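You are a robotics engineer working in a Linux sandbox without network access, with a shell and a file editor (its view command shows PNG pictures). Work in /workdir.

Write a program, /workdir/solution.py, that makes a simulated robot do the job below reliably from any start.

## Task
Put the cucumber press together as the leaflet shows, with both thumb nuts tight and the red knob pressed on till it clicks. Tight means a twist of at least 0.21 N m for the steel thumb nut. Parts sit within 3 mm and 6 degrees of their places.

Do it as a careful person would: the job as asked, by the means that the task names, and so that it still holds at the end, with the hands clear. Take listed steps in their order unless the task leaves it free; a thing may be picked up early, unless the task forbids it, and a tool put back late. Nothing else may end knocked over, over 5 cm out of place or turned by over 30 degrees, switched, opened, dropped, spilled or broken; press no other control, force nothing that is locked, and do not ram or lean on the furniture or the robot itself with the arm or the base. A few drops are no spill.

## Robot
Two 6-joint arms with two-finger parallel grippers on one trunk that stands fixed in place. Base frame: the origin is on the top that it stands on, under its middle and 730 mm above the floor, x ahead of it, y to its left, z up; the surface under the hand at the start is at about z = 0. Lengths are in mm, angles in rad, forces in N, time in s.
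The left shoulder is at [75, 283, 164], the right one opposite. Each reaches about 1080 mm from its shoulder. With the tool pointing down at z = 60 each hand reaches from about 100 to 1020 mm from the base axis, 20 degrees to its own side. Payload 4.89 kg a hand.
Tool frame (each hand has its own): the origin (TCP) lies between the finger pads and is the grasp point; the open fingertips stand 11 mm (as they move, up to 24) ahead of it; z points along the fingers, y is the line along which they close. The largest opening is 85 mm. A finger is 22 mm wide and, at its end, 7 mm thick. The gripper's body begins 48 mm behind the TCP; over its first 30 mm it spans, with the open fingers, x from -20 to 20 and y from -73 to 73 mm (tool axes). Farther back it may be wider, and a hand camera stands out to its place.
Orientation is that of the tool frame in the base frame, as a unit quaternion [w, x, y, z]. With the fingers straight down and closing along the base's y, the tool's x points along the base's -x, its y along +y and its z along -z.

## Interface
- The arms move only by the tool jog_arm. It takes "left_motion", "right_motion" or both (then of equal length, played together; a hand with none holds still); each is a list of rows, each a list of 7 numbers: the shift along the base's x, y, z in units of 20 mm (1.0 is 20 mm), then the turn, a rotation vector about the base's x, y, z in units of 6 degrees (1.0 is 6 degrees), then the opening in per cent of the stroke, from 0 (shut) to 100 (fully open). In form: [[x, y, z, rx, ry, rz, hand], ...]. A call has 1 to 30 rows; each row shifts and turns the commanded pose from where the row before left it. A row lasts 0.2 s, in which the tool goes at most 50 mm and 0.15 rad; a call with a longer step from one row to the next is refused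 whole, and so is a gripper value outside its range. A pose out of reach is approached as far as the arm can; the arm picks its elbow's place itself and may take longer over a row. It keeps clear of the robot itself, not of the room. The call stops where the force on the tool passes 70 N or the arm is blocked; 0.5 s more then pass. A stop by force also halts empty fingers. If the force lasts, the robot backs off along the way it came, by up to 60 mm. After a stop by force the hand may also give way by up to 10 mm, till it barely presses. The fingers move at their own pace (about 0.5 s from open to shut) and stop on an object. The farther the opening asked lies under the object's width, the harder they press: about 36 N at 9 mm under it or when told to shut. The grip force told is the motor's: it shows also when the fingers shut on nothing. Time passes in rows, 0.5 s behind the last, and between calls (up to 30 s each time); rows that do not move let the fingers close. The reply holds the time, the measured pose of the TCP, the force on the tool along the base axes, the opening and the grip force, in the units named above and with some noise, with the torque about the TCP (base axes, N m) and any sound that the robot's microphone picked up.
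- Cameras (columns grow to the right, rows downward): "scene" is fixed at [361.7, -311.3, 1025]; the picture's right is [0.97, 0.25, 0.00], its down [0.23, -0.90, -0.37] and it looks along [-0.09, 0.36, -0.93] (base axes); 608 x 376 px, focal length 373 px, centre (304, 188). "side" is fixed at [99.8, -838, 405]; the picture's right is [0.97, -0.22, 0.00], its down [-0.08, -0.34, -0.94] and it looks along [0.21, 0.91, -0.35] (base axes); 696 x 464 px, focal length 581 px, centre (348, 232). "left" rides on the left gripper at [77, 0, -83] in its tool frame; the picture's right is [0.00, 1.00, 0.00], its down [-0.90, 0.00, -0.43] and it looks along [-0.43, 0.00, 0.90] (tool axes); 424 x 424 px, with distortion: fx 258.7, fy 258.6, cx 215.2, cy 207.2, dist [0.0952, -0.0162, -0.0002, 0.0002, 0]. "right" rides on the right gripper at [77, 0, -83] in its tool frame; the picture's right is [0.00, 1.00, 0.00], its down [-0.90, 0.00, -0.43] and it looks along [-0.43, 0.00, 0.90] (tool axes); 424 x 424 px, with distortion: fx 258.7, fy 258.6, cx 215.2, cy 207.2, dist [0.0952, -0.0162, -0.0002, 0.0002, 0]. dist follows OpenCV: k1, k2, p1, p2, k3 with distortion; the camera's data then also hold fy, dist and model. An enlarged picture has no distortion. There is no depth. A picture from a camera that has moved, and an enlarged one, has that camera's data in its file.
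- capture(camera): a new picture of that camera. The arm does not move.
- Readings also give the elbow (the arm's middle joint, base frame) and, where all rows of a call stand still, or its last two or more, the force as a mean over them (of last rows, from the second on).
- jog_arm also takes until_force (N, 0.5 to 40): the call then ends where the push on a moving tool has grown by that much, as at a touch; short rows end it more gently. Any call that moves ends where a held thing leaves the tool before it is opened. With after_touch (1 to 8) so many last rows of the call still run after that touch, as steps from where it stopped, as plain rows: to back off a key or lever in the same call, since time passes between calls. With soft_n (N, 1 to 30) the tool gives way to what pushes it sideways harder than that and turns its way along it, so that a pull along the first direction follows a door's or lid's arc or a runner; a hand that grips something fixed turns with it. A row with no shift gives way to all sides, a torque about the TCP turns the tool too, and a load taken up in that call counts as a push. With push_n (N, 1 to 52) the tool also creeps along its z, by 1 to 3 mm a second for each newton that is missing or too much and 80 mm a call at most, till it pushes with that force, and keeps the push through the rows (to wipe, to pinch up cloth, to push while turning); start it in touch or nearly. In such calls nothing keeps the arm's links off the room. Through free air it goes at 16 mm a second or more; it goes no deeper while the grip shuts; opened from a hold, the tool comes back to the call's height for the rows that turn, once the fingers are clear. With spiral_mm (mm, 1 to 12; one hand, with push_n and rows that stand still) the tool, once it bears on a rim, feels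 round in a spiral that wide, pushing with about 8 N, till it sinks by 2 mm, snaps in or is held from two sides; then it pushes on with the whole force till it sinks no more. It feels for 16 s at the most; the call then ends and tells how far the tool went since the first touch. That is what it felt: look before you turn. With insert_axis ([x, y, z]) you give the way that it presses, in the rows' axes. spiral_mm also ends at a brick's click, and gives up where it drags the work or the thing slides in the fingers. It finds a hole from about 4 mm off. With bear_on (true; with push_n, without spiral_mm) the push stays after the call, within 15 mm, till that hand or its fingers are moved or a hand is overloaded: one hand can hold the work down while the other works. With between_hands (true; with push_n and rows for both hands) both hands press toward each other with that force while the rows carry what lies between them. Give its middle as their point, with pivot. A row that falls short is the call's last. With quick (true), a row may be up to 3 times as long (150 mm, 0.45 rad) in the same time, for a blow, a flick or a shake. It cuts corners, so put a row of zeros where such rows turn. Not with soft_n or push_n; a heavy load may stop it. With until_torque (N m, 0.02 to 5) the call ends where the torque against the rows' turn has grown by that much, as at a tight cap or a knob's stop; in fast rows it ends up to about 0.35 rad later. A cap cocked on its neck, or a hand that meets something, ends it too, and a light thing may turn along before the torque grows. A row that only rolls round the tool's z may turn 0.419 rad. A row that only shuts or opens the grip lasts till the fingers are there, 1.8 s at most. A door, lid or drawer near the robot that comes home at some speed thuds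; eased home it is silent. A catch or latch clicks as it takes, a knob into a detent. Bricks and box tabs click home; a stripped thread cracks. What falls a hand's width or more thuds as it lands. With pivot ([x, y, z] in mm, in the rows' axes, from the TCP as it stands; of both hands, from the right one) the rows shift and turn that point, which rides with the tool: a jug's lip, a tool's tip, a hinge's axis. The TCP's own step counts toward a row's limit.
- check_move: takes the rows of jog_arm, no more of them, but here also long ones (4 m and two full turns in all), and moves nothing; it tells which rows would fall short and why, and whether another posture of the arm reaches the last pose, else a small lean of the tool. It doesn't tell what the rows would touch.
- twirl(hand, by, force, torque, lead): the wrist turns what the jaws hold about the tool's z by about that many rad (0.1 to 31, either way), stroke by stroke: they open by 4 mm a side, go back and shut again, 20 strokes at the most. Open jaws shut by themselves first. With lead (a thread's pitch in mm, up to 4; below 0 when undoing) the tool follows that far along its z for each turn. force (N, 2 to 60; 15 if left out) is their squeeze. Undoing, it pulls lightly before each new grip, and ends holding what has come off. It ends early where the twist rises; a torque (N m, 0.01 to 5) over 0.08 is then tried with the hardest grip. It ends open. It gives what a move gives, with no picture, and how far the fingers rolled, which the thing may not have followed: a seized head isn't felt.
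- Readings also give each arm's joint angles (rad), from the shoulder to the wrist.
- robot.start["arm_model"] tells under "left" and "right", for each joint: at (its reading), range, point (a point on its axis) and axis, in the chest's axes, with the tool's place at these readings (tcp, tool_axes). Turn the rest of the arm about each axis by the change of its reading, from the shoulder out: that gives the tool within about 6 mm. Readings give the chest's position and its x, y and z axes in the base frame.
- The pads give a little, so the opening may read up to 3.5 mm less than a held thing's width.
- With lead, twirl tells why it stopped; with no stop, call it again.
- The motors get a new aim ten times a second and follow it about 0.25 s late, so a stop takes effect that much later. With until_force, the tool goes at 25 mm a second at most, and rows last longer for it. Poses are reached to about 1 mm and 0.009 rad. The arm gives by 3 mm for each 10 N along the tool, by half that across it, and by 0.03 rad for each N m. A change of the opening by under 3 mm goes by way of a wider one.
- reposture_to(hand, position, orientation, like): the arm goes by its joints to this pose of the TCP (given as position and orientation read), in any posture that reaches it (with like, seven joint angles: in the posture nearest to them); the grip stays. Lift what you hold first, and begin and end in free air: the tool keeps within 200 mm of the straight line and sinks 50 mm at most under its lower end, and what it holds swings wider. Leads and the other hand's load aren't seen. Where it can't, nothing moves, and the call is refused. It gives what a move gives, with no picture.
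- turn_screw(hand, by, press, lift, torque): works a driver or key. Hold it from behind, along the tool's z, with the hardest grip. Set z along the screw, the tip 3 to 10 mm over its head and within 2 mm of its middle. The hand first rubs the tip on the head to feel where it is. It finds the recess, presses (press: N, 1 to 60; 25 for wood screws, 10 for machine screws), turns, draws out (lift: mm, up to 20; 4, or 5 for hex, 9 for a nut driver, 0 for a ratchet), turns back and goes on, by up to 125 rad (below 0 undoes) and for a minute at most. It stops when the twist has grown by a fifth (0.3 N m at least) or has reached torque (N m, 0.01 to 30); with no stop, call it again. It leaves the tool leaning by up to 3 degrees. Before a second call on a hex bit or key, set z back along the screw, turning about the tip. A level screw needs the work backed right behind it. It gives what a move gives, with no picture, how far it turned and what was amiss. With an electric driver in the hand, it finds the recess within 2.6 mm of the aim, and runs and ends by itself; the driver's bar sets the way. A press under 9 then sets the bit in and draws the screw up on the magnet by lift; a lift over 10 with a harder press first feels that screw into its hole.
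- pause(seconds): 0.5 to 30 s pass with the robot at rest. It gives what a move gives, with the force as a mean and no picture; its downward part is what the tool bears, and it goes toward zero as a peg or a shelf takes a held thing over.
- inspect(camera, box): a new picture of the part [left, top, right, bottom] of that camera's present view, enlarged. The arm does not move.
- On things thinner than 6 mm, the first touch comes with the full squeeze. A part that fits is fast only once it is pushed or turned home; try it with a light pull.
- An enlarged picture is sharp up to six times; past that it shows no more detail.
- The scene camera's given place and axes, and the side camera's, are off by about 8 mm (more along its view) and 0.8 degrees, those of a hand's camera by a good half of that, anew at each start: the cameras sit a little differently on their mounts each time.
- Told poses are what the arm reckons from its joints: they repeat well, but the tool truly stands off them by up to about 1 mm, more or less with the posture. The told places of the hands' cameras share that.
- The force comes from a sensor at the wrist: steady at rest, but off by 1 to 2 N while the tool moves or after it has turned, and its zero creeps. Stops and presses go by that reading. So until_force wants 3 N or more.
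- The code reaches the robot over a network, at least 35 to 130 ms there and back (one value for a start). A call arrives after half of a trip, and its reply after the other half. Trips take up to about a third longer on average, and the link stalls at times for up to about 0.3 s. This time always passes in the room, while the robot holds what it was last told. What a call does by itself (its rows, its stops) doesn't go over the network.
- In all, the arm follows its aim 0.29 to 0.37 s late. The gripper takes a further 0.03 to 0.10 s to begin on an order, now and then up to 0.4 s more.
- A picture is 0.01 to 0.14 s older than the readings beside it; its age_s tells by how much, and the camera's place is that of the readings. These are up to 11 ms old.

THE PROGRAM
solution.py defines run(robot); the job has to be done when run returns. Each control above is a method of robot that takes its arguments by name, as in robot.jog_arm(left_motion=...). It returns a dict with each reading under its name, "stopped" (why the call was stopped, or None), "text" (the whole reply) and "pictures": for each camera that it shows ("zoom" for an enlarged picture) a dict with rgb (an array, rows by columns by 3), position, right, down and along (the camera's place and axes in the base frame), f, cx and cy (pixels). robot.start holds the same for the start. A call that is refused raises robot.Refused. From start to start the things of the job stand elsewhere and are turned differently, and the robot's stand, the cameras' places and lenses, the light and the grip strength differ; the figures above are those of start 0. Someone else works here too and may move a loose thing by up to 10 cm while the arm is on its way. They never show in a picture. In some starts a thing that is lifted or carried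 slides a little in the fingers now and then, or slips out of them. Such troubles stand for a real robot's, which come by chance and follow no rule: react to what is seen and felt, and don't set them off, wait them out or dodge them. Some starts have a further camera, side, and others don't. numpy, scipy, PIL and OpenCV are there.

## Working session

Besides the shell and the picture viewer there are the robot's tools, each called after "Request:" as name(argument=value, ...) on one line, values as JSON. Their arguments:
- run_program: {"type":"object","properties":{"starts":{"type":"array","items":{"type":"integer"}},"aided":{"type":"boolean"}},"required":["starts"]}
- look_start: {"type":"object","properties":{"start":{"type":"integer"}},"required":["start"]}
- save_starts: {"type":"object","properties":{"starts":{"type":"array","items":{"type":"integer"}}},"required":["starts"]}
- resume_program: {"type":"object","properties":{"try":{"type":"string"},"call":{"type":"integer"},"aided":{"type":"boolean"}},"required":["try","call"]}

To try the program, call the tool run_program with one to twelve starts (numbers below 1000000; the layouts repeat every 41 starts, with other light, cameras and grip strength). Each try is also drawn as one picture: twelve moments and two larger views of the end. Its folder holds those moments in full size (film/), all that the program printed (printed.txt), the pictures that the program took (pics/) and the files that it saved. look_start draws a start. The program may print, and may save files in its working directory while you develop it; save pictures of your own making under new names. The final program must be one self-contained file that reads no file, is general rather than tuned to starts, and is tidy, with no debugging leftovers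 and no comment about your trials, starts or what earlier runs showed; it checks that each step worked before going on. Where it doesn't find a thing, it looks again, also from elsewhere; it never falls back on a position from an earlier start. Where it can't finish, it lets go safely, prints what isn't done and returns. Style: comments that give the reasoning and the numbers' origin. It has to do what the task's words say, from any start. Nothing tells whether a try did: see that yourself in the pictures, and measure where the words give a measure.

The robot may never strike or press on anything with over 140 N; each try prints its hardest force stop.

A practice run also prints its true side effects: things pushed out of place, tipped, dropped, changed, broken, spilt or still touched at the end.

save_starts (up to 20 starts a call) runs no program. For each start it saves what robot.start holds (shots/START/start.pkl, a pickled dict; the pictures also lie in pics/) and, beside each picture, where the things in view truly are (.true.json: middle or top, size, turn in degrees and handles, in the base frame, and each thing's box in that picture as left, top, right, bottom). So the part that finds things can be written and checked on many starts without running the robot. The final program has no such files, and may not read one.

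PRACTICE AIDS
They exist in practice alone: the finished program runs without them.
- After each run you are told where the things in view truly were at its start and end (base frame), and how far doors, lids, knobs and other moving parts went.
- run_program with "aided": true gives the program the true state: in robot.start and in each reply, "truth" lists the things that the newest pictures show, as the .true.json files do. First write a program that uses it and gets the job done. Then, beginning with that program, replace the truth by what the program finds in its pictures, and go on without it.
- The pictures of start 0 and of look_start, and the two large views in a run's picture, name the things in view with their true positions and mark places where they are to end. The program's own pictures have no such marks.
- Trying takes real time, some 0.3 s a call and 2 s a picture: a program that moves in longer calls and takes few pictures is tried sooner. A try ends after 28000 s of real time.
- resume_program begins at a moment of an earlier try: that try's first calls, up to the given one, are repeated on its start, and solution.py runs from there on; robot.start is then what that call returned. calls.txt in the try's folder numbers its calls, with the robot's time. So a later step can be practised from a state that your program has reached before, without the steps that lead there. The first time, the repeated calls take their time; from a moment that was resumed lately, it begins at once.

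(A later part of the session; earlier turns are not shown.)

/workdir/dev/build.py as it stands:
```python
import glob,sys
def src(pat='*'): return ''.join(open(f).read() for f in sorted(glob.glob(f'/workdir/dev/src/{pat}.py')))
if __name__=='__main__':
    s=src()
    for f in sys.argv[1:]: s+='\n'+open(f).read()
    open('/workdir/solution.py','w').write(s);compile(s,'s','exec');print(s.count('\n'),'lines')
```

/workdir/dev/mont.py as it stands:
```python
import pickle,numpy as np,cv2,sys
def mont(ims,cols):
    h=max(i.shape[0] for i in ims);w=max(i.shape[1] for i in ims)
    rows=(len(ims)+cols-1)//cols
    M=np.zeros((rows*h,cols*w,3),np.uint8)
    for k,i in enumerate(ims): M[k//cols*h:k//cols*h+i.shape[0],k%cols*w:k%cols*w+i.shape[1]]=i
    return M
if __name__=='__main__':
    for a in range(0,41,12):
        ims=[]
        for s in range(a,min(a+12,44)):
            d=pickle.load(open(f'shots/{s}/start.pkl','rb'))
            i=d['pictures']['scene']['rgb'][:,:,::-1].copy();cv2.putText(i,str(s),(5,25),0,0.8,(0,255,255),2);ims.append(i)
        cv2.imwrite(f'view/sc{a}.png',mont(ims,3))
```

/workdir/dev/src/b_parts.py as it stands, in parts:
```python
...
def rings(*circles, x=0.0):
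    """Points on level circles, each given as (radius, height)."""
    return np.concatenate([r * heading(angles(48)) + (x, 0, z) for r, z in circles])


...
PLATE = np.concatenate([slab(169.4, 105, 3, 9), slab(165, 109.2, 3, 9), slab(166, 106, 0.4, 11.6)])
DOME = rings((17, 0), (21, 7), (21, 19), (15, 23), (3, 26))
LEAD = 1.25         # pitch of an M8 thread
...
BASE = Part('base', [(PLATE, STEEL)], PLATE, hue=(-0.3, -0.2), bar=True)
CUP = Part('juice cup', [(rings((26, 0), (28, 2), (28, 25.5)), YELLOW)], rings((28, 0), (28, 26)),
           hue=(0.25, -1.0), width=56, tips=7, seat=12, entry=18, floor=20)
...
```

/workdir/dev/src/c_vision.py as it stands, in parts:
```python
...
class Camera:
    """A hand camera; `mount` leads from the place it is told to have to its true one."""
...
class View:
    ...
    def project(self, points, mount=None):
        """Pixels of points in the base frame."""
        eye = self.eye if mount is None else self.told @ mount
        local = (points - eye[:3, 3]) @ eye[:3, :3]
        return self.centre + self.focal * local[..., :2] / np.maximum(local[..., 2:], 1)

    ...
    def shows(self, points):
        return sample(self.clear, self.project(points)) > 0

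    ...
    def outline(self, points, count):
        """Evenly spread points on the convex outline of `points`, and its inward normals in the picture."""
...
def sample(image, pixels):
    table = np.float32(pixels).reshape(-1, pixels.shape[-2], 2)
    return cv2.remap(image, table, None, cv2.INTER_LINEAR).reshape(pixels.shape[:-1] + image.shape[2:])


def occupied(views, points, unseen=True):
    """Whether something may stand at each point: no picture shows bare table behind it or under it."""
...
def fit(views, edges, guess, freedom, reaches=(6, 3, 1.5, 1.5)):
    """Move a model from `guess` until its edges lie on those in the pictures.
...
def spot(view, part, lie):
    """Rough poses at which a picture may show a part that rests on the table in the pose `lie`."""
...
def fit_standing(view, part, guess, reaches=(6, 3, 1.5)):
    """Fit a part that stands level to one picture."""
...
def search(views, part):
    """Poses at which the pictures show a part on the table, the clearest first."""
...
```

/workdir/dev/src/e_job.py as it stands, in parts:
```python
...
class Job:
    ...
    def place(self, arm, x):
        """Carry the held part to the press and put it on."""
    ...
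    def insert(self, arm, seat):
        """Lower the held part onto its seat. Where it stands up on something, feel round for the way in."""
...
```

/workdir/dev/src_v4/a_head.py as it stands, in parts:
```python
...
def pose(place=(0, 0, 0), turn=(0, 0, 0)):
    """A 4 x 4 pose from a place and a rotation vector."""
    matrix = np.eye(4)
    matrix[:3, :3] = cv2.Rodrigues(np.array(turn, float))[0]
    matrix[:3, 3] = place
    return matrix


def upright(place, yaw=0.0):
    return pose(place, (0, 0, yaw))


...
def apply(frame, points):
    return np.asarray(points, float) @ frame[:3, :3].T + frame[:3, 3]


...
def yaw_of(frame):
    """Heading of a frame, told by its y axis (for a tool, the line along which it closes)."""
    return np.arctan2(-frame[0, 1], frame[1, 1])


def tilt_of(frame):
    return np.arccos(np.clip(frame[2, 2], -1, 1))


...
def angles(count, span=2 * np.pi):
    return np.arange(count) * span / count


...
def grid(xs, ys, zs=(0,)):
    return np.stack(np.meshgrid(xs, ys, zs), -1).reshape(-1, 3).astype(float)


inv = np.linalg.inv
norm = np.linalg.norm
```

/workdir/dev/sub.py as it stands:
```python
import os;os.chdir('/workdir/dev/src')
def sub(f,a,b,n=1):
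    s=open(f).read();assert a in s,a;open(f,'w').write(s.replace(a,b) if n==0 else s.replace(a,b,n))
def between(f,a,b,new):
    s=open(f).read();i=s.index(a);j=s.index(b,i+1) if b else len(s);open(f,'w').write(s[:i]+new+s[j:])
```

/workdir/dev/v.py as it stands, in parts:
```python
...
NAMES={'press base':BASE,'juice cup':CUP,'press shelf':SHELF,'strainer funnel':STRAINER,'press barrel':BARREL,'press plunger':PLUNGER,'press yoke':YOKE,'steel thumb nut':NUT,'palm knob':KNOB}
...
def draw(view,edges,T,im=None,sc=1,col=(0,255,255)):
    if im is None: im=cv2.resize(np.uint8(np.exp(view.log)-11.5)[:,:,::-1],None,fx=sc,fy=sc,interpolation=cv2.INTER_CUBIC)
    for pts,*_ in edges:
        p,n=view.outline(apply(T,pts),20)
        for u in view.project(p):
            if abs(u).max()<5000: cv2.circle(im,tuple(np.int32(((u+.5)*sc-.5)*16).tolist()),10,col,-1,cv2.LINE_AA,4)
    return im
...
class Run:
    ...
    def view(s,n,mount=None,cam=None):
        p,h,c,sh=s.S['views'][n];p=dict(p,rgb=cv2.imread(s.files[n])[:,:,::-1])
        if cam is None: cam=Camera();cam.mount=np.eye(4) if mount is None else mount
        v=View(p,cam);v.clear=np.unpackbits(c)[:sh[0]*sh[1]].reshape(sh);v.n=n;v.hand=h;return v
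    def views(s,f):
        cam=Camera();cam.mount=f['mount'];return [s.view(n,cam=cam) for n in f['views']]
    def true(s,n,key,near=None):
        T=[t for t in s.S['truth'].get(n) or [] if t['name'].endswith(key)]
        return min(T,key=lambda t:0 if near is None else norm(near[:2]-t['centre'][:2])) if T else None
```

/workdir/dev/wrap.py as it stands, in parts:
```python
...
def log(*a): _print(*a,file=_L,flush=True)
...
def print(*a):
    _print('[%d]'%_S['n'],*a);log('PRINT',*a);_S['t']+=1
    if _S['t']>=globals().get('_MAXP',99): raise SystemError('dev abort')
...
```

View /tmp/m1.png

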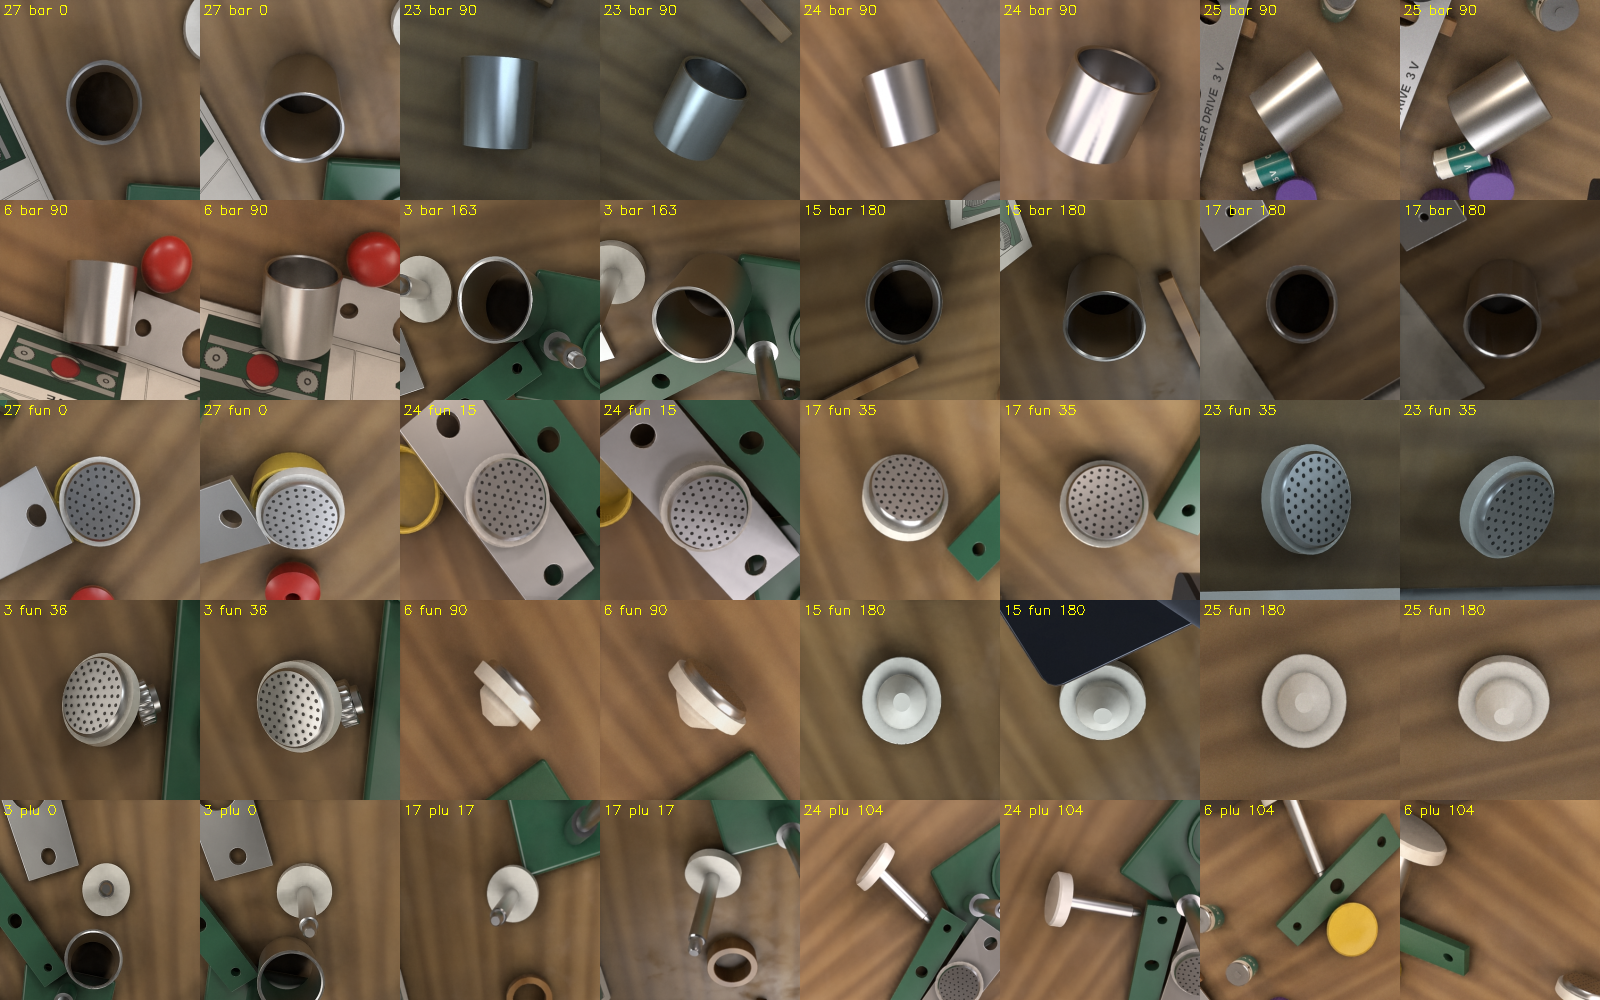

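View /tmp/m.png

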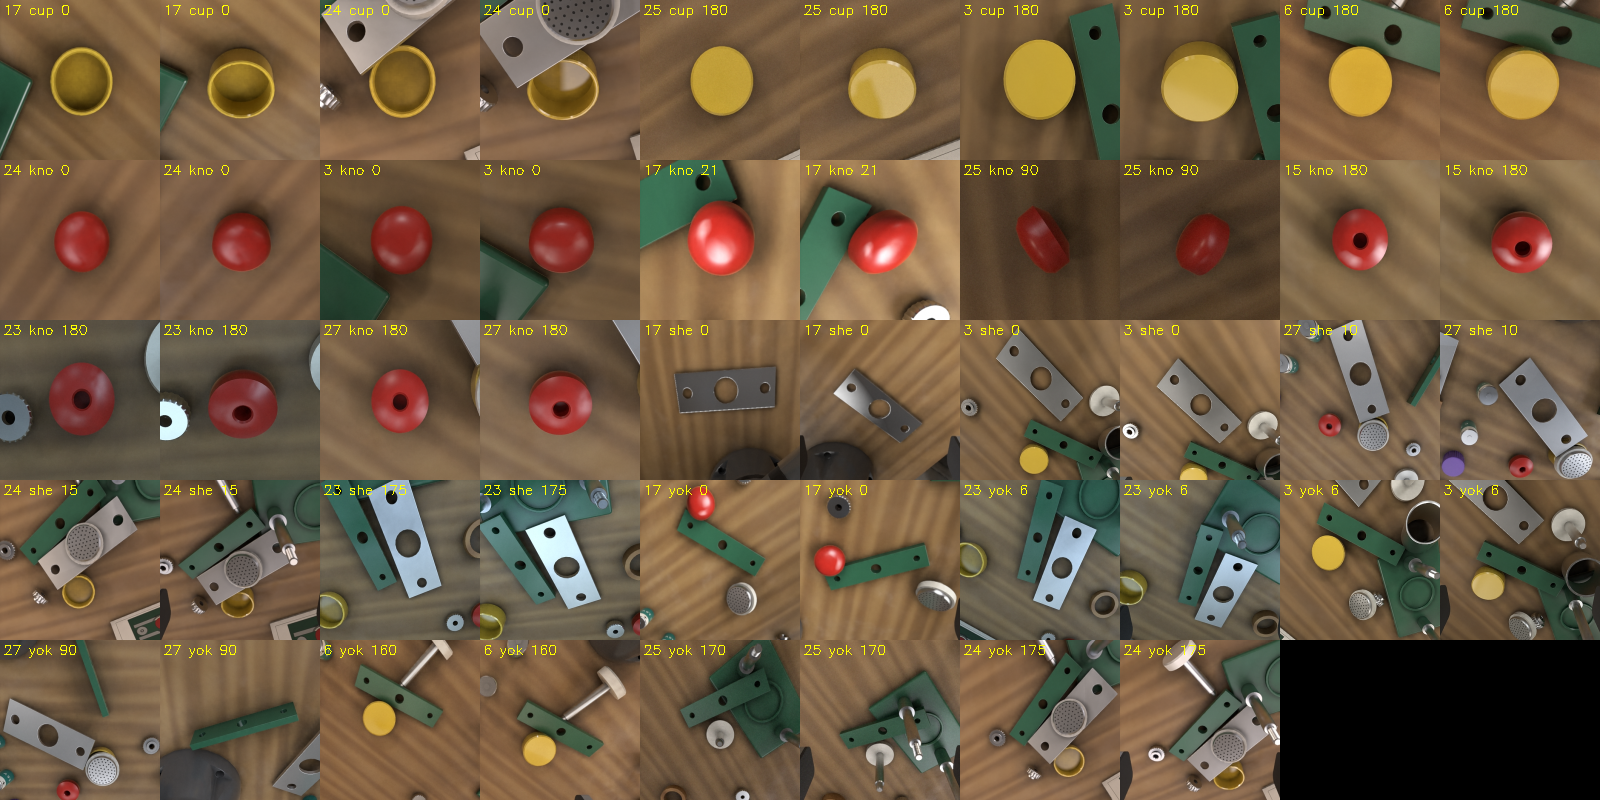

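```bash
cd /workdir/dev; python3 - <<'E'
import sys;sys.path.insert(0,'/workdir/dev')
from sub import *
sub('c_vision.py',"np.stack([self.outline(piece, count) for piece in points], 1)","map(np.array, zip(*(self.outline(piece, count) for piece in points)))")
E
python3 d2.py all 2>&1 | tail -75
```

```text
barrel  27 T  0 z30 0s: |   0 s1.00 q1.00 e[ 0  0 -1]
barrel  23 T 90 z29 1s: |  90 s0.16 q0.66 e[0 1 0]
barrel  24 T 90 z29 0s:
barrel  25 T 90 z28 0s: |  90 s0.24 q0.74 e[0 0 1]
barrel   6 T 90 z28 1s: |  90 s0.20 q0.70 e[0 1 1]
barrel   3 T163 z37 1s: |  15 s0.83 q0.98 e[0 0 0]
barrel  15 T180 z30 0s: |   0 s0.88 q0.94 e[0 0 0]
barrel  17 T180 z30 1s: |   0 s0.95 q0.97 e[1 0 0]
cup     15 T  0 z13 0s: |   0 s0.97 q0.99 e[1 0 0] | 180 s0.50 q1.00
cup     17 T  0 z13 1s: |   0 s0.94 q0.97 e[0 0 0] | 180 s0.49 q0.99
cup     23 T  0 z13 0s: |   0 s0.88 q0.94 e[0 0 0] | 180 s0.49 q0.99
cup     24 T  0 z13 0s: |   0 s0.62 q0.81 e[0 1 0] | 180 s0.26 q0.76
cup     27 T  0 z13 0s:
cup     25 T180 z13 1s: | 180 s0.50 q1.00 e[1 0 0]
cup      3 T180 z13 0s: | 180 s0.50 q1.00 e[0 0 0]
cup      6 T180 z13 0s: | 180 s0.45 q0.95 e[-1  0  0]
funnel  27 T  0 z26 1s: |   0 s0.73 q0.93 e[ 0 -1  1] | 180 s0.38 q1.00
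funnel  24 T 15 z25 1s:
funnel  17 T 35 z17 1s: | 144 s0.38 q1.00 e[-3 -5  9]
funnel  23 T 35 z17 1s: |  35 s0.66 q0.83 e[0 1 0] | 145 s0.32 q0.94
funnel   3 T 36 z16 1s: |  35 s0.85 q0.93 e[1 0 1] | 144 s0.36 q0.98
funnel   6 T 90 z29 1s:
funnel  15 T180 z16 1s: | 180 s0.39 q0.89 e[ 0 -1  0]
funnel  25 T180 z16 1s: | 180 s0.50 q1.00 e[0 0 0]
knob    24 T  0 z13 1s: |   0 s0.50 q1.00 e[ 0  0 -1]
knob     3 T  0 z13 0s: |   0 s0.50 q1.00 e[-1  0  0]
knob     6 T  0 z13 1s: |   2 s0.38 q1.00 e[-1  0 -2]
knob    17 T 21 z17 0s: |  14 s0.27 q0.89 e[ 0 -2  1]
knob    25 T 90 z21 0s: |  90 s0.19 q0.69 e[0 0 0]
knob    15 T180 z13 1s: | 180 s0.92 q0.96 e[ 0 -1  0] |   0 s0.42 q0.92
knob    23 T180 z13 1s: | 180 s0.84 q0.92 e[-1  1  0] |   0 s0.49 q0.99
knob    27 T180 z13 1s: | 178 s0.86 q0.99 e[0 0 0] |   0 s0.46 q0.96
nut     15 T  0 z 8 1s: |   0 s0.70 q0.85 e[1 0 0] | 169 s0.48 q0.80 |  90 s0.07 q0.57
nut     17 T  0 z 8 1s: |   0 s0.84 q0.92 e[1 0 0] | 170 s0.61 q0.86 |  87 s-0.00 q0.62
nut     23 T  0 z 8 1s: |   0 s0.95 q0.97 e[0 0 1] | 180 s0.65 q0.83
nut     25 T  0 z 8 0s: |   0 s0.95 q0.98 e[0 1 0] | 180 s0.71 q0.85 |  84 s-0.05 q0.57
nut     25 T  0 z 8 0s: |   0 s0.95 q0.97 e[1 0 0] | 180 s0.66 q0.83
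nut     27 T  0 z 8 0s: |   0 s0.96 q0.98 e[0 0 0] | 180 s0.67 q0.83
nut      6 T  0 z 8 0s: |   0 s0.85 q0.93 e[-1  0  0] | 180 s0.68 q0.84
nut     15 T 90 z15 1s: |  90 s0.27 q0.77 e[0 0 0]
nut     17 T 90 z15 1s: |  90 s0.18 q0.68 e[1 0 0]
nut     24 T 90 z15 0s: |  90 s0.17 q0.67 e[0 0 0]
nut      3 T 90 z15 1s:
nut      6 T 90 z15 1s: |  90 s0.26 q0.76 e[-1  0  0]
nut     23 T180 z 8 1s: | 180 s0.93 q0.97 e[0 1 0] |   0 s0.57 q0.79 | 111 s-0.07 q0.55
nut     24 T180 z 8 1s: | 180 s0.95 q0.97 e[0 0 0] |   0 s0.56 q0.78
nut     27 T180 z 8 1s: | 180 s0.93 q0.97 e[0 0 0] |   0 s0.50 q0.75 |  79 s-0.03 q0.59
nut      3 T180 z 8 1s: | 180 s0.85 q0.92 e[0 0 0] |   0 s0.48 q0.74
plunger 15 T  0 z47 1s: |   0 s0.74 q0.87 e[0 0 0]
plunger 23 T  0 z47 1s: |   0 s0.71 q0.86 e[-1  1  1]
plunger 25 T  0 z47 1s: |   0 s0.54 q0.77 e[1 0 0]
plunger 27 T  0 z47 1s: |   0 s0.75 q0.87 e[0 0 0]
plunger  3 T  0 z47 1s: |   0 s0.54 q0.77 e[0 0 0]
plunger 17 T 17 z52 1s:
plunger 24 T104 z16 1s: | 104 s0.19 q0.69 e[-1  2  1]
plunger  6 T104 z16 1s: | 104 s0.20 q0.70 e[-1  0  1]
shelf   15 T  0 z 3 1s: |   0 s0.98 q0.99 e[ 0 -1  0]
shelf   17 T  0 z 3 1s: |   0 s0.98 q0.99 e[1 1 0]
shelf   25 T  0 z 3 1s: |   0 s1.00 q1.00 e[1 0 0]
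shelf    3 T  0 z 3 1s: |   0 s1.00 q1.00 e[1 1 0]
shelf    6 T  0 z 3 1s: |   0 s0.96 q0.98 e[-1  0  0]
shelf   27 T 10 z16 1s: |  10 s0.87 q1.00 e[0 0 0]
shelf   24 T 15 z22 1s: |  16 s0.39 q0.76 e[0 0 0]
shelf   23 T175 z10 1s: |   5 s0.88 q1.00 e[-1  1  0]
yoke    15 T  0 z 5 1s: |   0 s0.59 q0.80 e[ 0 -1  0]
yoke    17 T  0 z 5 1s: |   0 s0.43 q0.71 e[ 0 -1  0]
yoke    23 T  6 z13 1s: |   7 s0.33 q0.73 e[-1  0  0]
yoke     3 T  6 z12 1s: |   7 s0.49 q0.81 e[0 1 0]
yoke    27 T 90 z17 1s:
yoke     6 T160 z11 1s: |  24 s0.11 q0.61 e[ 0  1 -1]
yoke    25 T170 z18 1s:
yoke    24 T175 z11 1s: |  12 s0.07 q0.59 e[-1  0  2]
```

View /tmp/m.png

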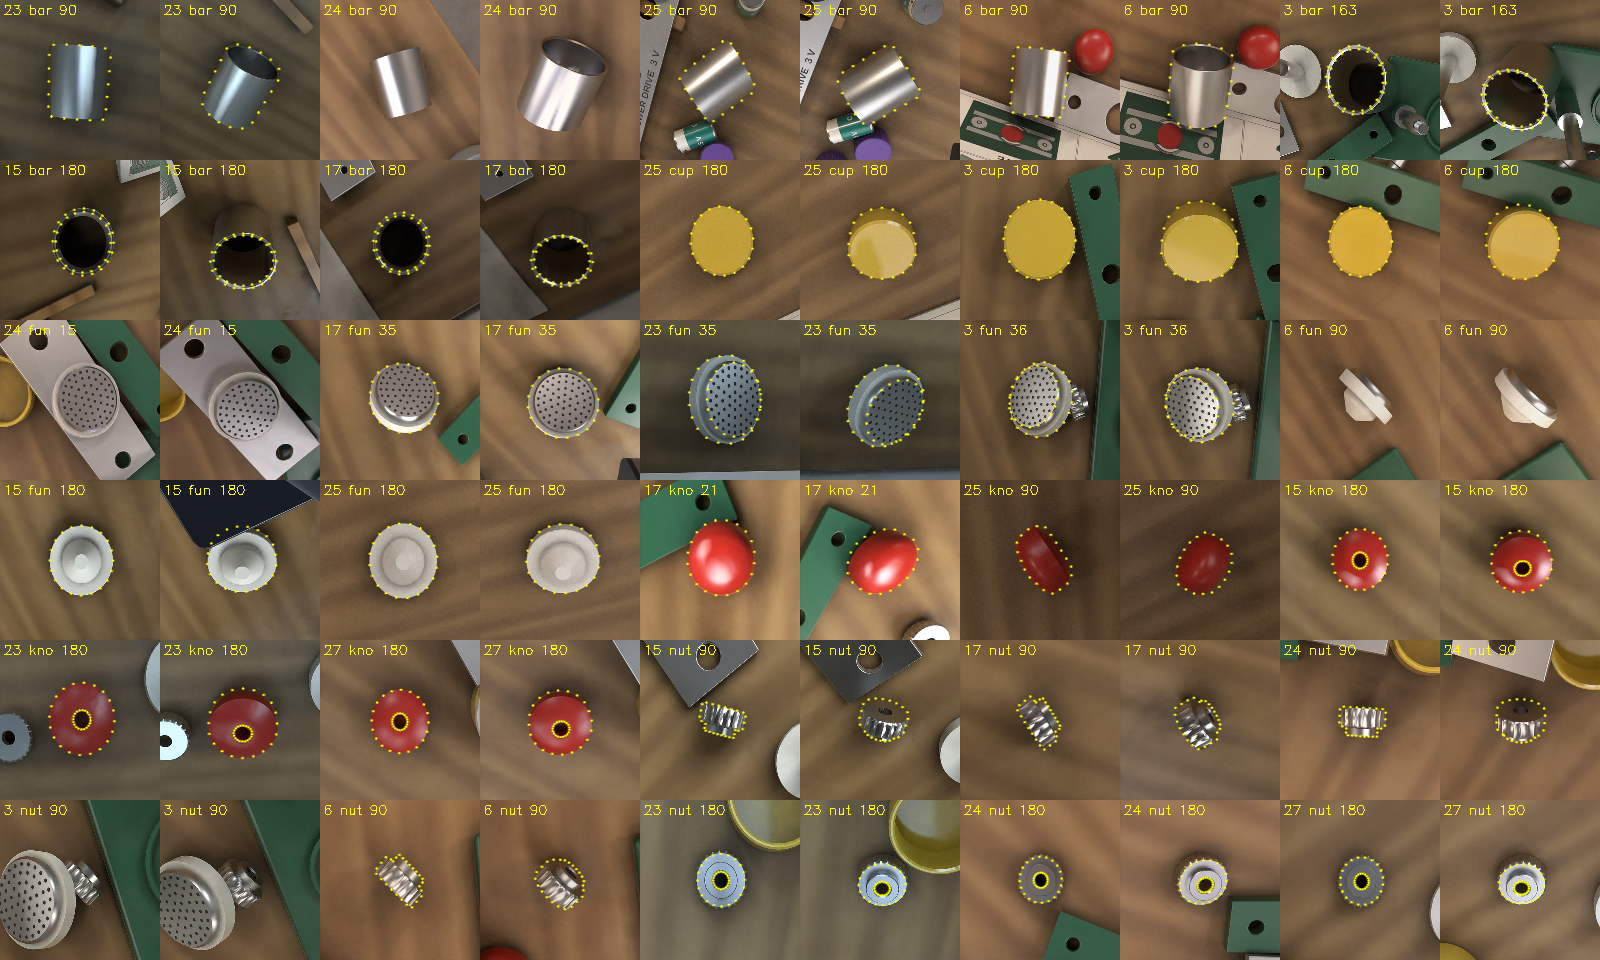

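```bash
cd /workdir/dev; cat > d3.py <<'E'
from v import *
ims=[]
for run,nm,tilt in(('25','knob',90),('6','funnel',90),('24','plunger',104),('24','barrel',90),('24','nut',90)):
    R=Run('023_start'+run);cam=Camera();cam.mount=R.S['mounts']['right']
    t,ns=[d for d in R.S['drops'] if d[0]['name'].endswith(nm) and d[0]['tilt']==tilt][0];P=NAMES[t['name']];V=[R.view(n,cam=cam) for n in ns]
    print([R.true(n,nm,np.array(t['centre']))['centre'] for n in ns])
    lie=[l for l in P.lies if abs(tilt_of(l.pose)-1.6)<.3][0];c=np.array(t['centre'])*(1,1,0);m=apply(lie.pose,(0,0,P.height/2))*(1,1,0)
    F=sorted([fit(V,lie.edges,upright(c,y)@pose(-m),(10,10,.5,0,0,.2)) for y in angles(24)],key=lambda r:-r[1]);fr=F[0][0];print(nm,[(round(np.degrees(yaw_of(f))),round(q,2)) for f,q in F[:8]],[(r[:2,3].round(),round(np.degrees(yaw_of(r)))) for r in spot(V[0],lie)[:2]])
    W=fr@lie.pose;sc=400/(max(P.height,2*P.body[:,0].max())+10);g=(np.arange(400)-200)/sc
    pts=np.stack(np.broadcast_arrays(0,g[None],P.height/2-g[:,None]),-1);im=sample(np.uint8(np.clip((np.exp(V[0].log)-11.5)*(2 if nm=='knob' else 1),0,255))[:,:,::-1].copy(),V[0].project(apply(W,pts)))
    for y in range(-30,31,5):
        for z in range(0,int(P.height)+1,5): cv2.circle(im,(int(200+y*sc),int(200+(P.height/2-z)*sc)),1,(255,255,0),-1)
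    ims.append(np.vstack([im,cv2.resize(draw(V[0],lie.edges,fr,sc=400/V[0].log.shape[0]),(400,400))]))
cv2.imwrite('/tmp/m.png',np.hstack(ims))
E
python3 d3.py
```

```text
[[581.0, 303.0, 21.0], [581.0, 303.0, 21.0]]
knob [(28, np.float64(0.73)), (27, np.float64(0.73)), (28, np.float64(0.72)), (27, np.float64(0.7)), (-153, np.float64(0.7)), (-154, np.float64(0.69)), (-152, np.float64(0.69)), (-151, np.float64(0.68))] [(array([578., 300.]), -150), (array([582., 296.]), -140)]
[[190.0, -188.0, 29.0], [190.0, -188.0, 29.0]]
funnel [(-168, np.float64(0.5)), (-168, np.float64(0.5)), (-164, np.float64(0.35)), (152, np.float64(0.33)), (147, np.float64(0.28)), (-25, np.float64(0.27)), (166, np.float64(0.26)), (-135, np.float64(0.25))] [(array([ 190., -188.]), -170), (array([ 186., -180.]), -10)]
[[226.0, -236.0, 16.0], [226.0, -236.0, 16.0]]
plunger [(7, np.float64(0.63)), (7, np.float64(0.63)), (14, np.float64(0.31)), (-156, np.float64(0.21)), (-6, np.float64(0.18)), (-169, np.float64(0.14)), (-174, np.float64(0.13)), (-24, np.float64(0.12))] [(array([ 214., -236.]), 10), (array([ 286., -244.]), -70)]
[[-1.0, -164.0, 29.0], [-1.0, -164.0, 29.0]]
barrel [(-116, np.float64(0.49)), (64, np.float64(0.49)), (-116, np.float64(0.48)), (64, np.float64(0.48)), (-122, np.float64(0.28)), (58, np.float64(0.28)), (78, np.float64(0.21)), (-102, np.float64(0.21))] [(array([  -2., -164.]), -120), (array([  30., -180.]), 70)]
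[[405.0, -349.0, 15.0], [405.0, -349.0, 15.0]]
nut [(116, np.float64(0.67)), (116, np.float64(0.67)), (116, np.float64(0.63)), (146, np.float64(0.42)), (82, np.float64(0.41)), (92, np.float64(0.41)), (159, np.float64(0.4)), (63, np.float64(0.4))] [(array([ 406., -348.]), 120), (array([ 386., -308.]), 120)]
```

View /tmp/m.png

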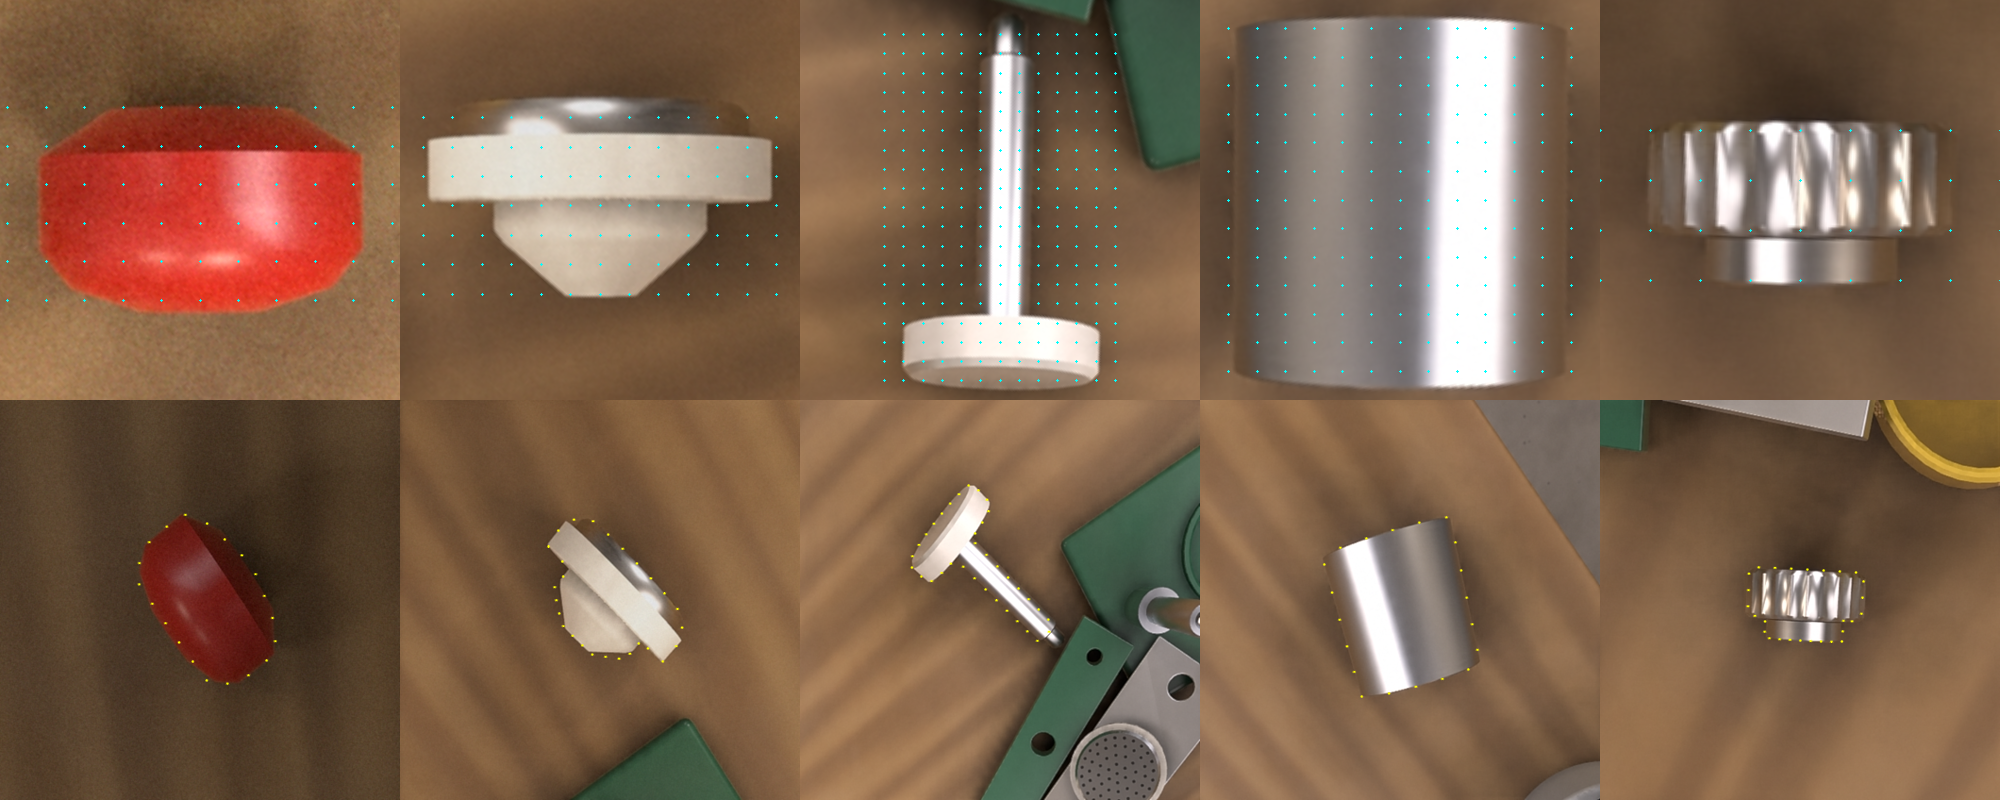

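```bash
cd /workdir/dev; python3 - <<'E'
import sys;sys.path.insert(0,'/workdir/dev')
from sub import *
sub('b_parts.py',"rings((17, 0), (21, 7), (21, 19), (15, 23), (3, 26))","rings((11, 0), (21, 6), (21, 18), (17.5, 23), (8.5, 26))")
sub('b_parts.py',"[(8, 0), (18, 7), (18, 17)], [(29, 16), (29, 26), (24, 32)]","[(6, 0), (18, 11), (18, 32)], [(29, 16), (29, 21), (29, 26)]")
sub('b_parts.py',"FUNNEL[0].reshape(-1, 3), (),","rings((6, 0), (29, 16), (29, 26), (24, 32)), (),")
sub('b_parts.py',"np.arctan2(7, 10)","np.arctan2(16, 23)")
sub('b_parts.py',"joined([(25.5, 1), (25.5, 13)], [(6.5, 12), (6.5, 82)])","joined([(23.5, 0), (25.5, 2), (25.5, 13.5)], [(6.5, 12), (6.5, 45), (6.5, 82)])")
sub('b_parts.py',"""        body = apply(turn, part.body)
        self.part = part
        self.pose = inv(pose((*middle_of(body)[:2], body[:, 2].min()))) @ turn     # of the part in that frame
""","""        origin = (*apply(turn, middle_of(edges[0][0]))[:2], apply(turn, part.body)[:, 2].min())
        self.part = part
        self.pose = inv(pose(origin)) @ turn    # of the part in that frame
""")
sub('c_vision.py',"""        for rough in [rough for rough in spot(views[0], lie) if norm(rough[:2, 3] - place[:2]) < 45][:2]:
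""","""        roughs = [rough for rough in spot(views[0], lie) if norm(rough[:2, 3] - place[:2]) < 45][:2]
        # At first sight, one end of a fallen part is much like the other.
        for rough in roughs + [rough @ upright((0, 0, 0), np.pi) for rough in roughs if lie.oblong and lie.tilt]:
""")
sub('b_parts.py',"        self.part = part\n","        self.part, self.tilt = part, tilt\n")
sub('c_vision.py',"if share > 0.55 and apply","if share > 0.4 and apply")
E
python3 d2.py knob,funnel,plunger,barrel 2>&1 | tail -75; cat > d4.py <<'E'
import os;os.environ['OMP_NUM_THREADS']='1';os.environ['OPENBLAS_NUM_THREADS']='1'
from v import *
import multiprocessing as mp
cv2.setNumThreads(1)
def one(d):
    R=Run(d.split('/')[-1]);cam=Camera();cam.mount=R.S['mounts']['right'];out=[];OV=[R.view(n,cam=cam) for n in R.S['ov']]
    T=[t for n in R.S['ov'] for t in R.S['truth'][n]]
    for name,P in NAMES.items():
        if P is BASE: continue
        t0=time.time();F=search(OV,P.lies);t0=time.time()-t0
        lab=[]
        for f in F[:6]:
            t=min(T,key=lambda t:norm(f[:2,3]-t['centre'][:2]));lab.append('?' if norm(f[:2,3]-t['centre'][:2])>30 else '*%d'%t['tilt'] if t['name']==name else t['name'].split()[-1][:4])
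        out.append('%-8s %2s %-10s %.0fs %s'%(name.split()[-1],R.name[9:],[t['tilt'] for t,_ in R.S['drops'] if t['name']==name],t0,' '.join(lab)))
    return out
print('\n'.join(sorted(sum(mp.Pool(2).map(one,sorted(glob.glob('/workdir/runs/023_*')),1),[]))))
E
python3 d4.py
```

```text
barrel  27 T  0 z30 0s: |   0 s1.00 q1.00 e[ 0  0 -1]
barrel  23 T 90 z29 0s: |  90 s0.16 q0.66 e[0 1 0]
barrel  24 T 90 z29 1s: |  90 s-0.03 q0.47 e[0 0 0]
barrel  25 T 90 z28 1s: |  90 s0.24 q0.74 e[0 0 1]
barrel   6 T 90 z28 1s: |  90 s0.20 q0.70 e[0 1 1]
barrel   3 T163 z37 0s: |  15 s0.83 q0.98 e[0 0 0]
barrel  15 T180 z30 0s: |   0 s0.88 q0.94 e[0 0 0]
barrel  17 T180 z30 1s: |   0 s0.95 q0.97 e[1 0 0]
funnel  27 T  0 z26 1s: |   0 s0.73 q0.93 e[ 0 -1  1] | 180 s0.38 q1.00 |  36 s-0.23 q0.45
funnel  24 T 15 z25 1s:
funnel  17 T 35 z17 1s: |  35 s0.77 q0.88 e[0 0 0] | 144 s0.38 q1.00 |   4 s-0.16 q0.48
funnel  23 T 35 z17 1s: |  35 s0.64 q0.82 e[0 1 0] | 145 s0.32 q0.94
funnel   3 T 36 z16 1s: |  35 s0.84 q0.92 e[1 0 0] | 144 s0.36 q0.98
funnel   6 T 90 z29 1s: |  90 s0.33 q0.83 e[-1  0  0]
funnel  15 T180 z16 1s: | 180 s0.39 q0.89 e[ 0 -1  0]
funnel  25 T180 z16 1s: | 180 s0.50 q1.00 e[0 0 0]
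knob    24 T  0 z13 1s: |   0 s0.50 q1.00 e[0 0 0] | 114 s-0.03 q0.59 | 178 s-0.12 q0.50
knob     3 T  0 z13 0s: |   0 s0.50 q1.00 e[0 0 0] | 180 s-0.06 q0.47 | 102 s-0.18 q0.44
knob     6 T  0 z13 1s: |   0 s0.48 q0.98 e[-1  0  0] | 177 s-0.12 q0.50
knob    17 T 21 z17 1s: |  21 s0.38 q1.00 e[ 0 -1  1] | 163 s-0.16 q0.48
knob    25 T 90 z21 1s: |  90 s0.47 q0.97 e[1 0 0]
knob    15 T180 z13 1s: | 180 s0.93 q0.96 e[ 0 -1  0] |   0 s0.42 q0.92 |  90 s-0.08 q0.42
knob    23 T180 z13 1s: | 180 s0.98 q0.99 e[-1  1  0] |  20 s0.38 q1.00
knob    27 T180 z13 0s: | 180 s0.91 q0.96 e[ 0 -1  0] |   0 s0.43 q0.93 | 111 s-0.16 q0.46
plunger 15 T  0 z47 2s: |   0 s0.74 q0.87 e[0 0 0]
plunger 23 T  0 z47 1s: |   0 s0.71 q0.86 e[-1  1  1]
plunger 25 T  0 z47 1s: |   0 s0.54 q0.77 e[1 0 0]
plunger 27 T  0 z47 1s: |   0 s0.75 q0.87 e[0 0 0]
plunger  3 T  0 z47 1s: |   0 s0.54 q0.77 e[0 0 0]
plunger 17 T 17 z52 1s:
plunger 24 T104 z16 1s: | 104 s0.23 q0.73 e[-1  2  1]
plunger  6 T104 z16 1s:
barrel    3 [163]      6s *163 ? ? ? ? ?
barrel    6 [90]       4s *90 ? ? ? ? base
barrel   15 [180]      4s *180 ? ? ? ? ?
barrel   17 [180]      4s ? ? ? ? ? ?
barrel   23 [90]       4s ? ? ? ? *90 ?
barrel   24 [90]       5s rest ? ? ? ? ?
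barrel   25 [90]       6s *90 rest ? *90 ? ?
barrel   27 [0]        6s *0 funn ? ? ? ?
cup       3 [180]      6s *180
cup       6 [180]      5s *180
cup      15 [0]        5s *0
cup      17 [0]        5s *0
cup      23 [0]        5s 
cup      24 [0]        6s *0
cup      25 [180]      5s 
cup      27 [0]        5s 
funnel    3 [36]       19s *36 ? ? ? ? plun
funnel    6 [90]       16s *90 ? ? ? ? ?
funnel   15 [180]      14s *180 ? cell ? ? ?
funnel   17 [35]       15s plun cell *35 ? ? ?
funnel   23 [35]       15s barr plun cup ? ? ?
funnel   24 [15]       18s ? ? ? ? ? ?
funnel   25 [180]      16s *180 barr barr plun nut cell
funnel   27 [0]        18s cap cell plun cup ? cell
knob      3 [0]        5s *0 ?
knob      6 [0]        4s *0
knob     15 [180]      4s *180
knob     17 [21]       6s *21
knob     23 [180]      5s *180
knob     24 [0]        5s *0
knob     25 [90]       5s *90 ?
knob     27 [180]      5s *180
nut       3 [90, 180]  8s *180 cell ? *90 rest funn
nut       6 [90, 0]    7s *0 *90 ? rest funn ?
nut      15 [0, 90]    8s *90 cell cell cup *0 ?
nut      17 [0, 90]    8s cell *0 ? rest plun *90
nut      23 [0, 180]   8s *180 *0 ? barr cup plun
nut      24 [90, 180]  7s *180 ? rest ? ? ?
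nut      25 [0, 0]     7s *0 ? *0 cell cell ?
nut      27 [0, 180]   8s *180 *0 cell cell cell ?
plunger   3 [0]        7s *0 funn ? ? ? ?
plunger   6 [104]      7s *104 ? ? ? ? yoke
plunger  15 [0]        7s *0 funn rest ? cell
plunger  17 [17]       8s *17 funn ? cell ? ?
plunger  23 [0]        8s *0 ? ? ? rest barr
plunger  24 [104]      10s *104 rest ? rest ? ?
plunger  25 [0]        8s *0 rest cell rest ? barr
plunger  27 [0]        7s *0 rest ? ? ? cell
shelf     3 [0]        9s *0
shelf     6 [0]        7s *0
shelf    15 [0]        7s *0
shelf    17 [0]        7s *0
shelf    23 [175]      8s *175
shelf    24 [15]       9s *15
shelf    25 [0]        8s *0
shelf    27 [10]       8s *10
yoke      3 [6]        3s *6 ? *6 ? ? ?
yoke      6 [160]      3s *160 ? ? ?
yoke     15 [0]        3s *0 *0 ? ? ? ?
yoke     17 [0]        4s *0 ? ? ? ? ?
yoke     23 [6]        3s *6 ? *6 ? ? ?
yoke     24 [175]      3s *175 ? ? ? ?
yoke     25 [170]      3s *170 ? ?
yoke     27 [90]       3s ? ? ? *90 ? *90
```

```bash
cd /workdir/dev; cat > d5.py <<'E'
from v import *
ims=[]
for run in sys.argv[1].split(','):
    R=Run('023_start'+run);cam=Camera();cam.mount=R.S['mounts']['right'];OV=[R.view(n,cam=cam) for n in R.S['ov']];O1=[R.view(n,cam=cam) for n in sorted(R.S['views'])[:6]]
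    xs,ys=np.arange(-40,640,3),np.arange(-600,600,3);G=grid(xs,ys,(10,)).reshape(len(ys),len(xs),3)
    now,first=occupied(OV,G,False),occupied(O1,G,False)
    im=np.uint8(np.dstack([first*160,now*160,(now&~first)*255]));im[~np.any([v.shows(G) for v in OV],0)]=60
    im=cv2.resize(im,None,fx=2,fy=2,interpolation=0)
    for t,_ in R.S['drops']:
        p=(int((t['centre'][0]+40)/1.5),int((t['centre'][1]+600)/1.5));cv2.putText(im,'.%s%d'%(t['name'].split()[-1][:3],t['tilt']),p,0,.45,(255,255,255),1)
    ims.append(im)
    if run in('23','25'):
        for v in OV:
            for r in spot(v,CUP.lies[0])[:2]:
                f,q=fit_standing(v,CUP.lies[0],r)
                if q>.25:
                    c=sample(v.log,v.project(apply(f,rings((10,20),(22,25)))));print(run,v.n,f[:2,3].round(),q,coloured(v,CUP.lies[0],f),np.percentile(c[:,::2]-c[:,1:2],(20,50,80),axis=0).T)
cv2.imwrite('/tmp/m.png',np.hstack(ims))
E
python3 d5.py 23,25,17,24
```

```text
23 293 [ 333. -240.] 1.0 False [[-0.01  0.01  0.06]
 [-0.59 -0.19 -0.14]]
23 293 [ 211. -103.] 0.34615384615384615 False [[-0.13 -0.13 -0.12]
 [ 0.1   0.11  0.11]]
23 294 [ 333. -240.] 1.0 False [[-0.01  0.01  0.05]
 [-0.55 -0.2  -0.15]]
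23 294 [ 578. -275.] 0.30322385395645657 False [[-0.09 -0.09 -0.08]
 [ 0.02  0.02  0.03]]
23 297 [303. -84.] 0.40625 False [[-0.13 -0.12 -0.12]
 [ 0.08  0.09  0.1 ]]
23 297 [404. 248.] 0.3197546472978809 False [[-0.12 -0.11 -0.1 ]
 [ 0.04  0.06  0.06]]
23 298 [303. -84.] 0.421875 False [[-0.13 -0.12 -0.12]
 [ 0.08  0.09  0.1 ]]
23 298 [ 212. -104.] 0.421875 False [[-0.13 -0.13 -0.12]
 [ 0.1   0.11  0.11]]
25 285 [ 346. -232.] 1.0 False [[ 0.03  0.04  0.05]
 [-0.06 -0.05 -0.05]]
25 285 [ 346. -482.] 0.33214124496309494 False [[ 0.01  0.03  0.06]
 [-0.06 -0.01  0.  ]]
25 286 [ 346. -232.] 1.0 False [[ 0.03  0.04  0.05]
 [-0.06 -0.05 -0.04]]
25 286 [ 346. -482.] 0.35956610629791613 False [[ 0.01  0.03  0.06]
 [-0.06 -0.01  0.  ]]
25 289 [422. -52.] 1.0 False [[ 0.15  0.16  0.17]
 [-0.6  -0.57 -0.54]]
25 289 [266.  73.] 0.4257175098106344 False [[ 0.03  0.04  0.08]
 [-0.11 -0.06 -0.05]]
25 290 [266.  73.] 0.3878997200860178 False [[ 0.03  0.04  0.07]
 [-0.1  -0.06 -0.04]]
25 293 [308. 343.] 0.30392143407587785 False [[ 0.19  0.21  0.24]
 [-0.28 -0.25 -0.21]]
25 294 [308. 344.] 0.29453275567329057 False [[ 0.2   0.21  0.24]
 [-0.28 -0.25 -0.21]]
```

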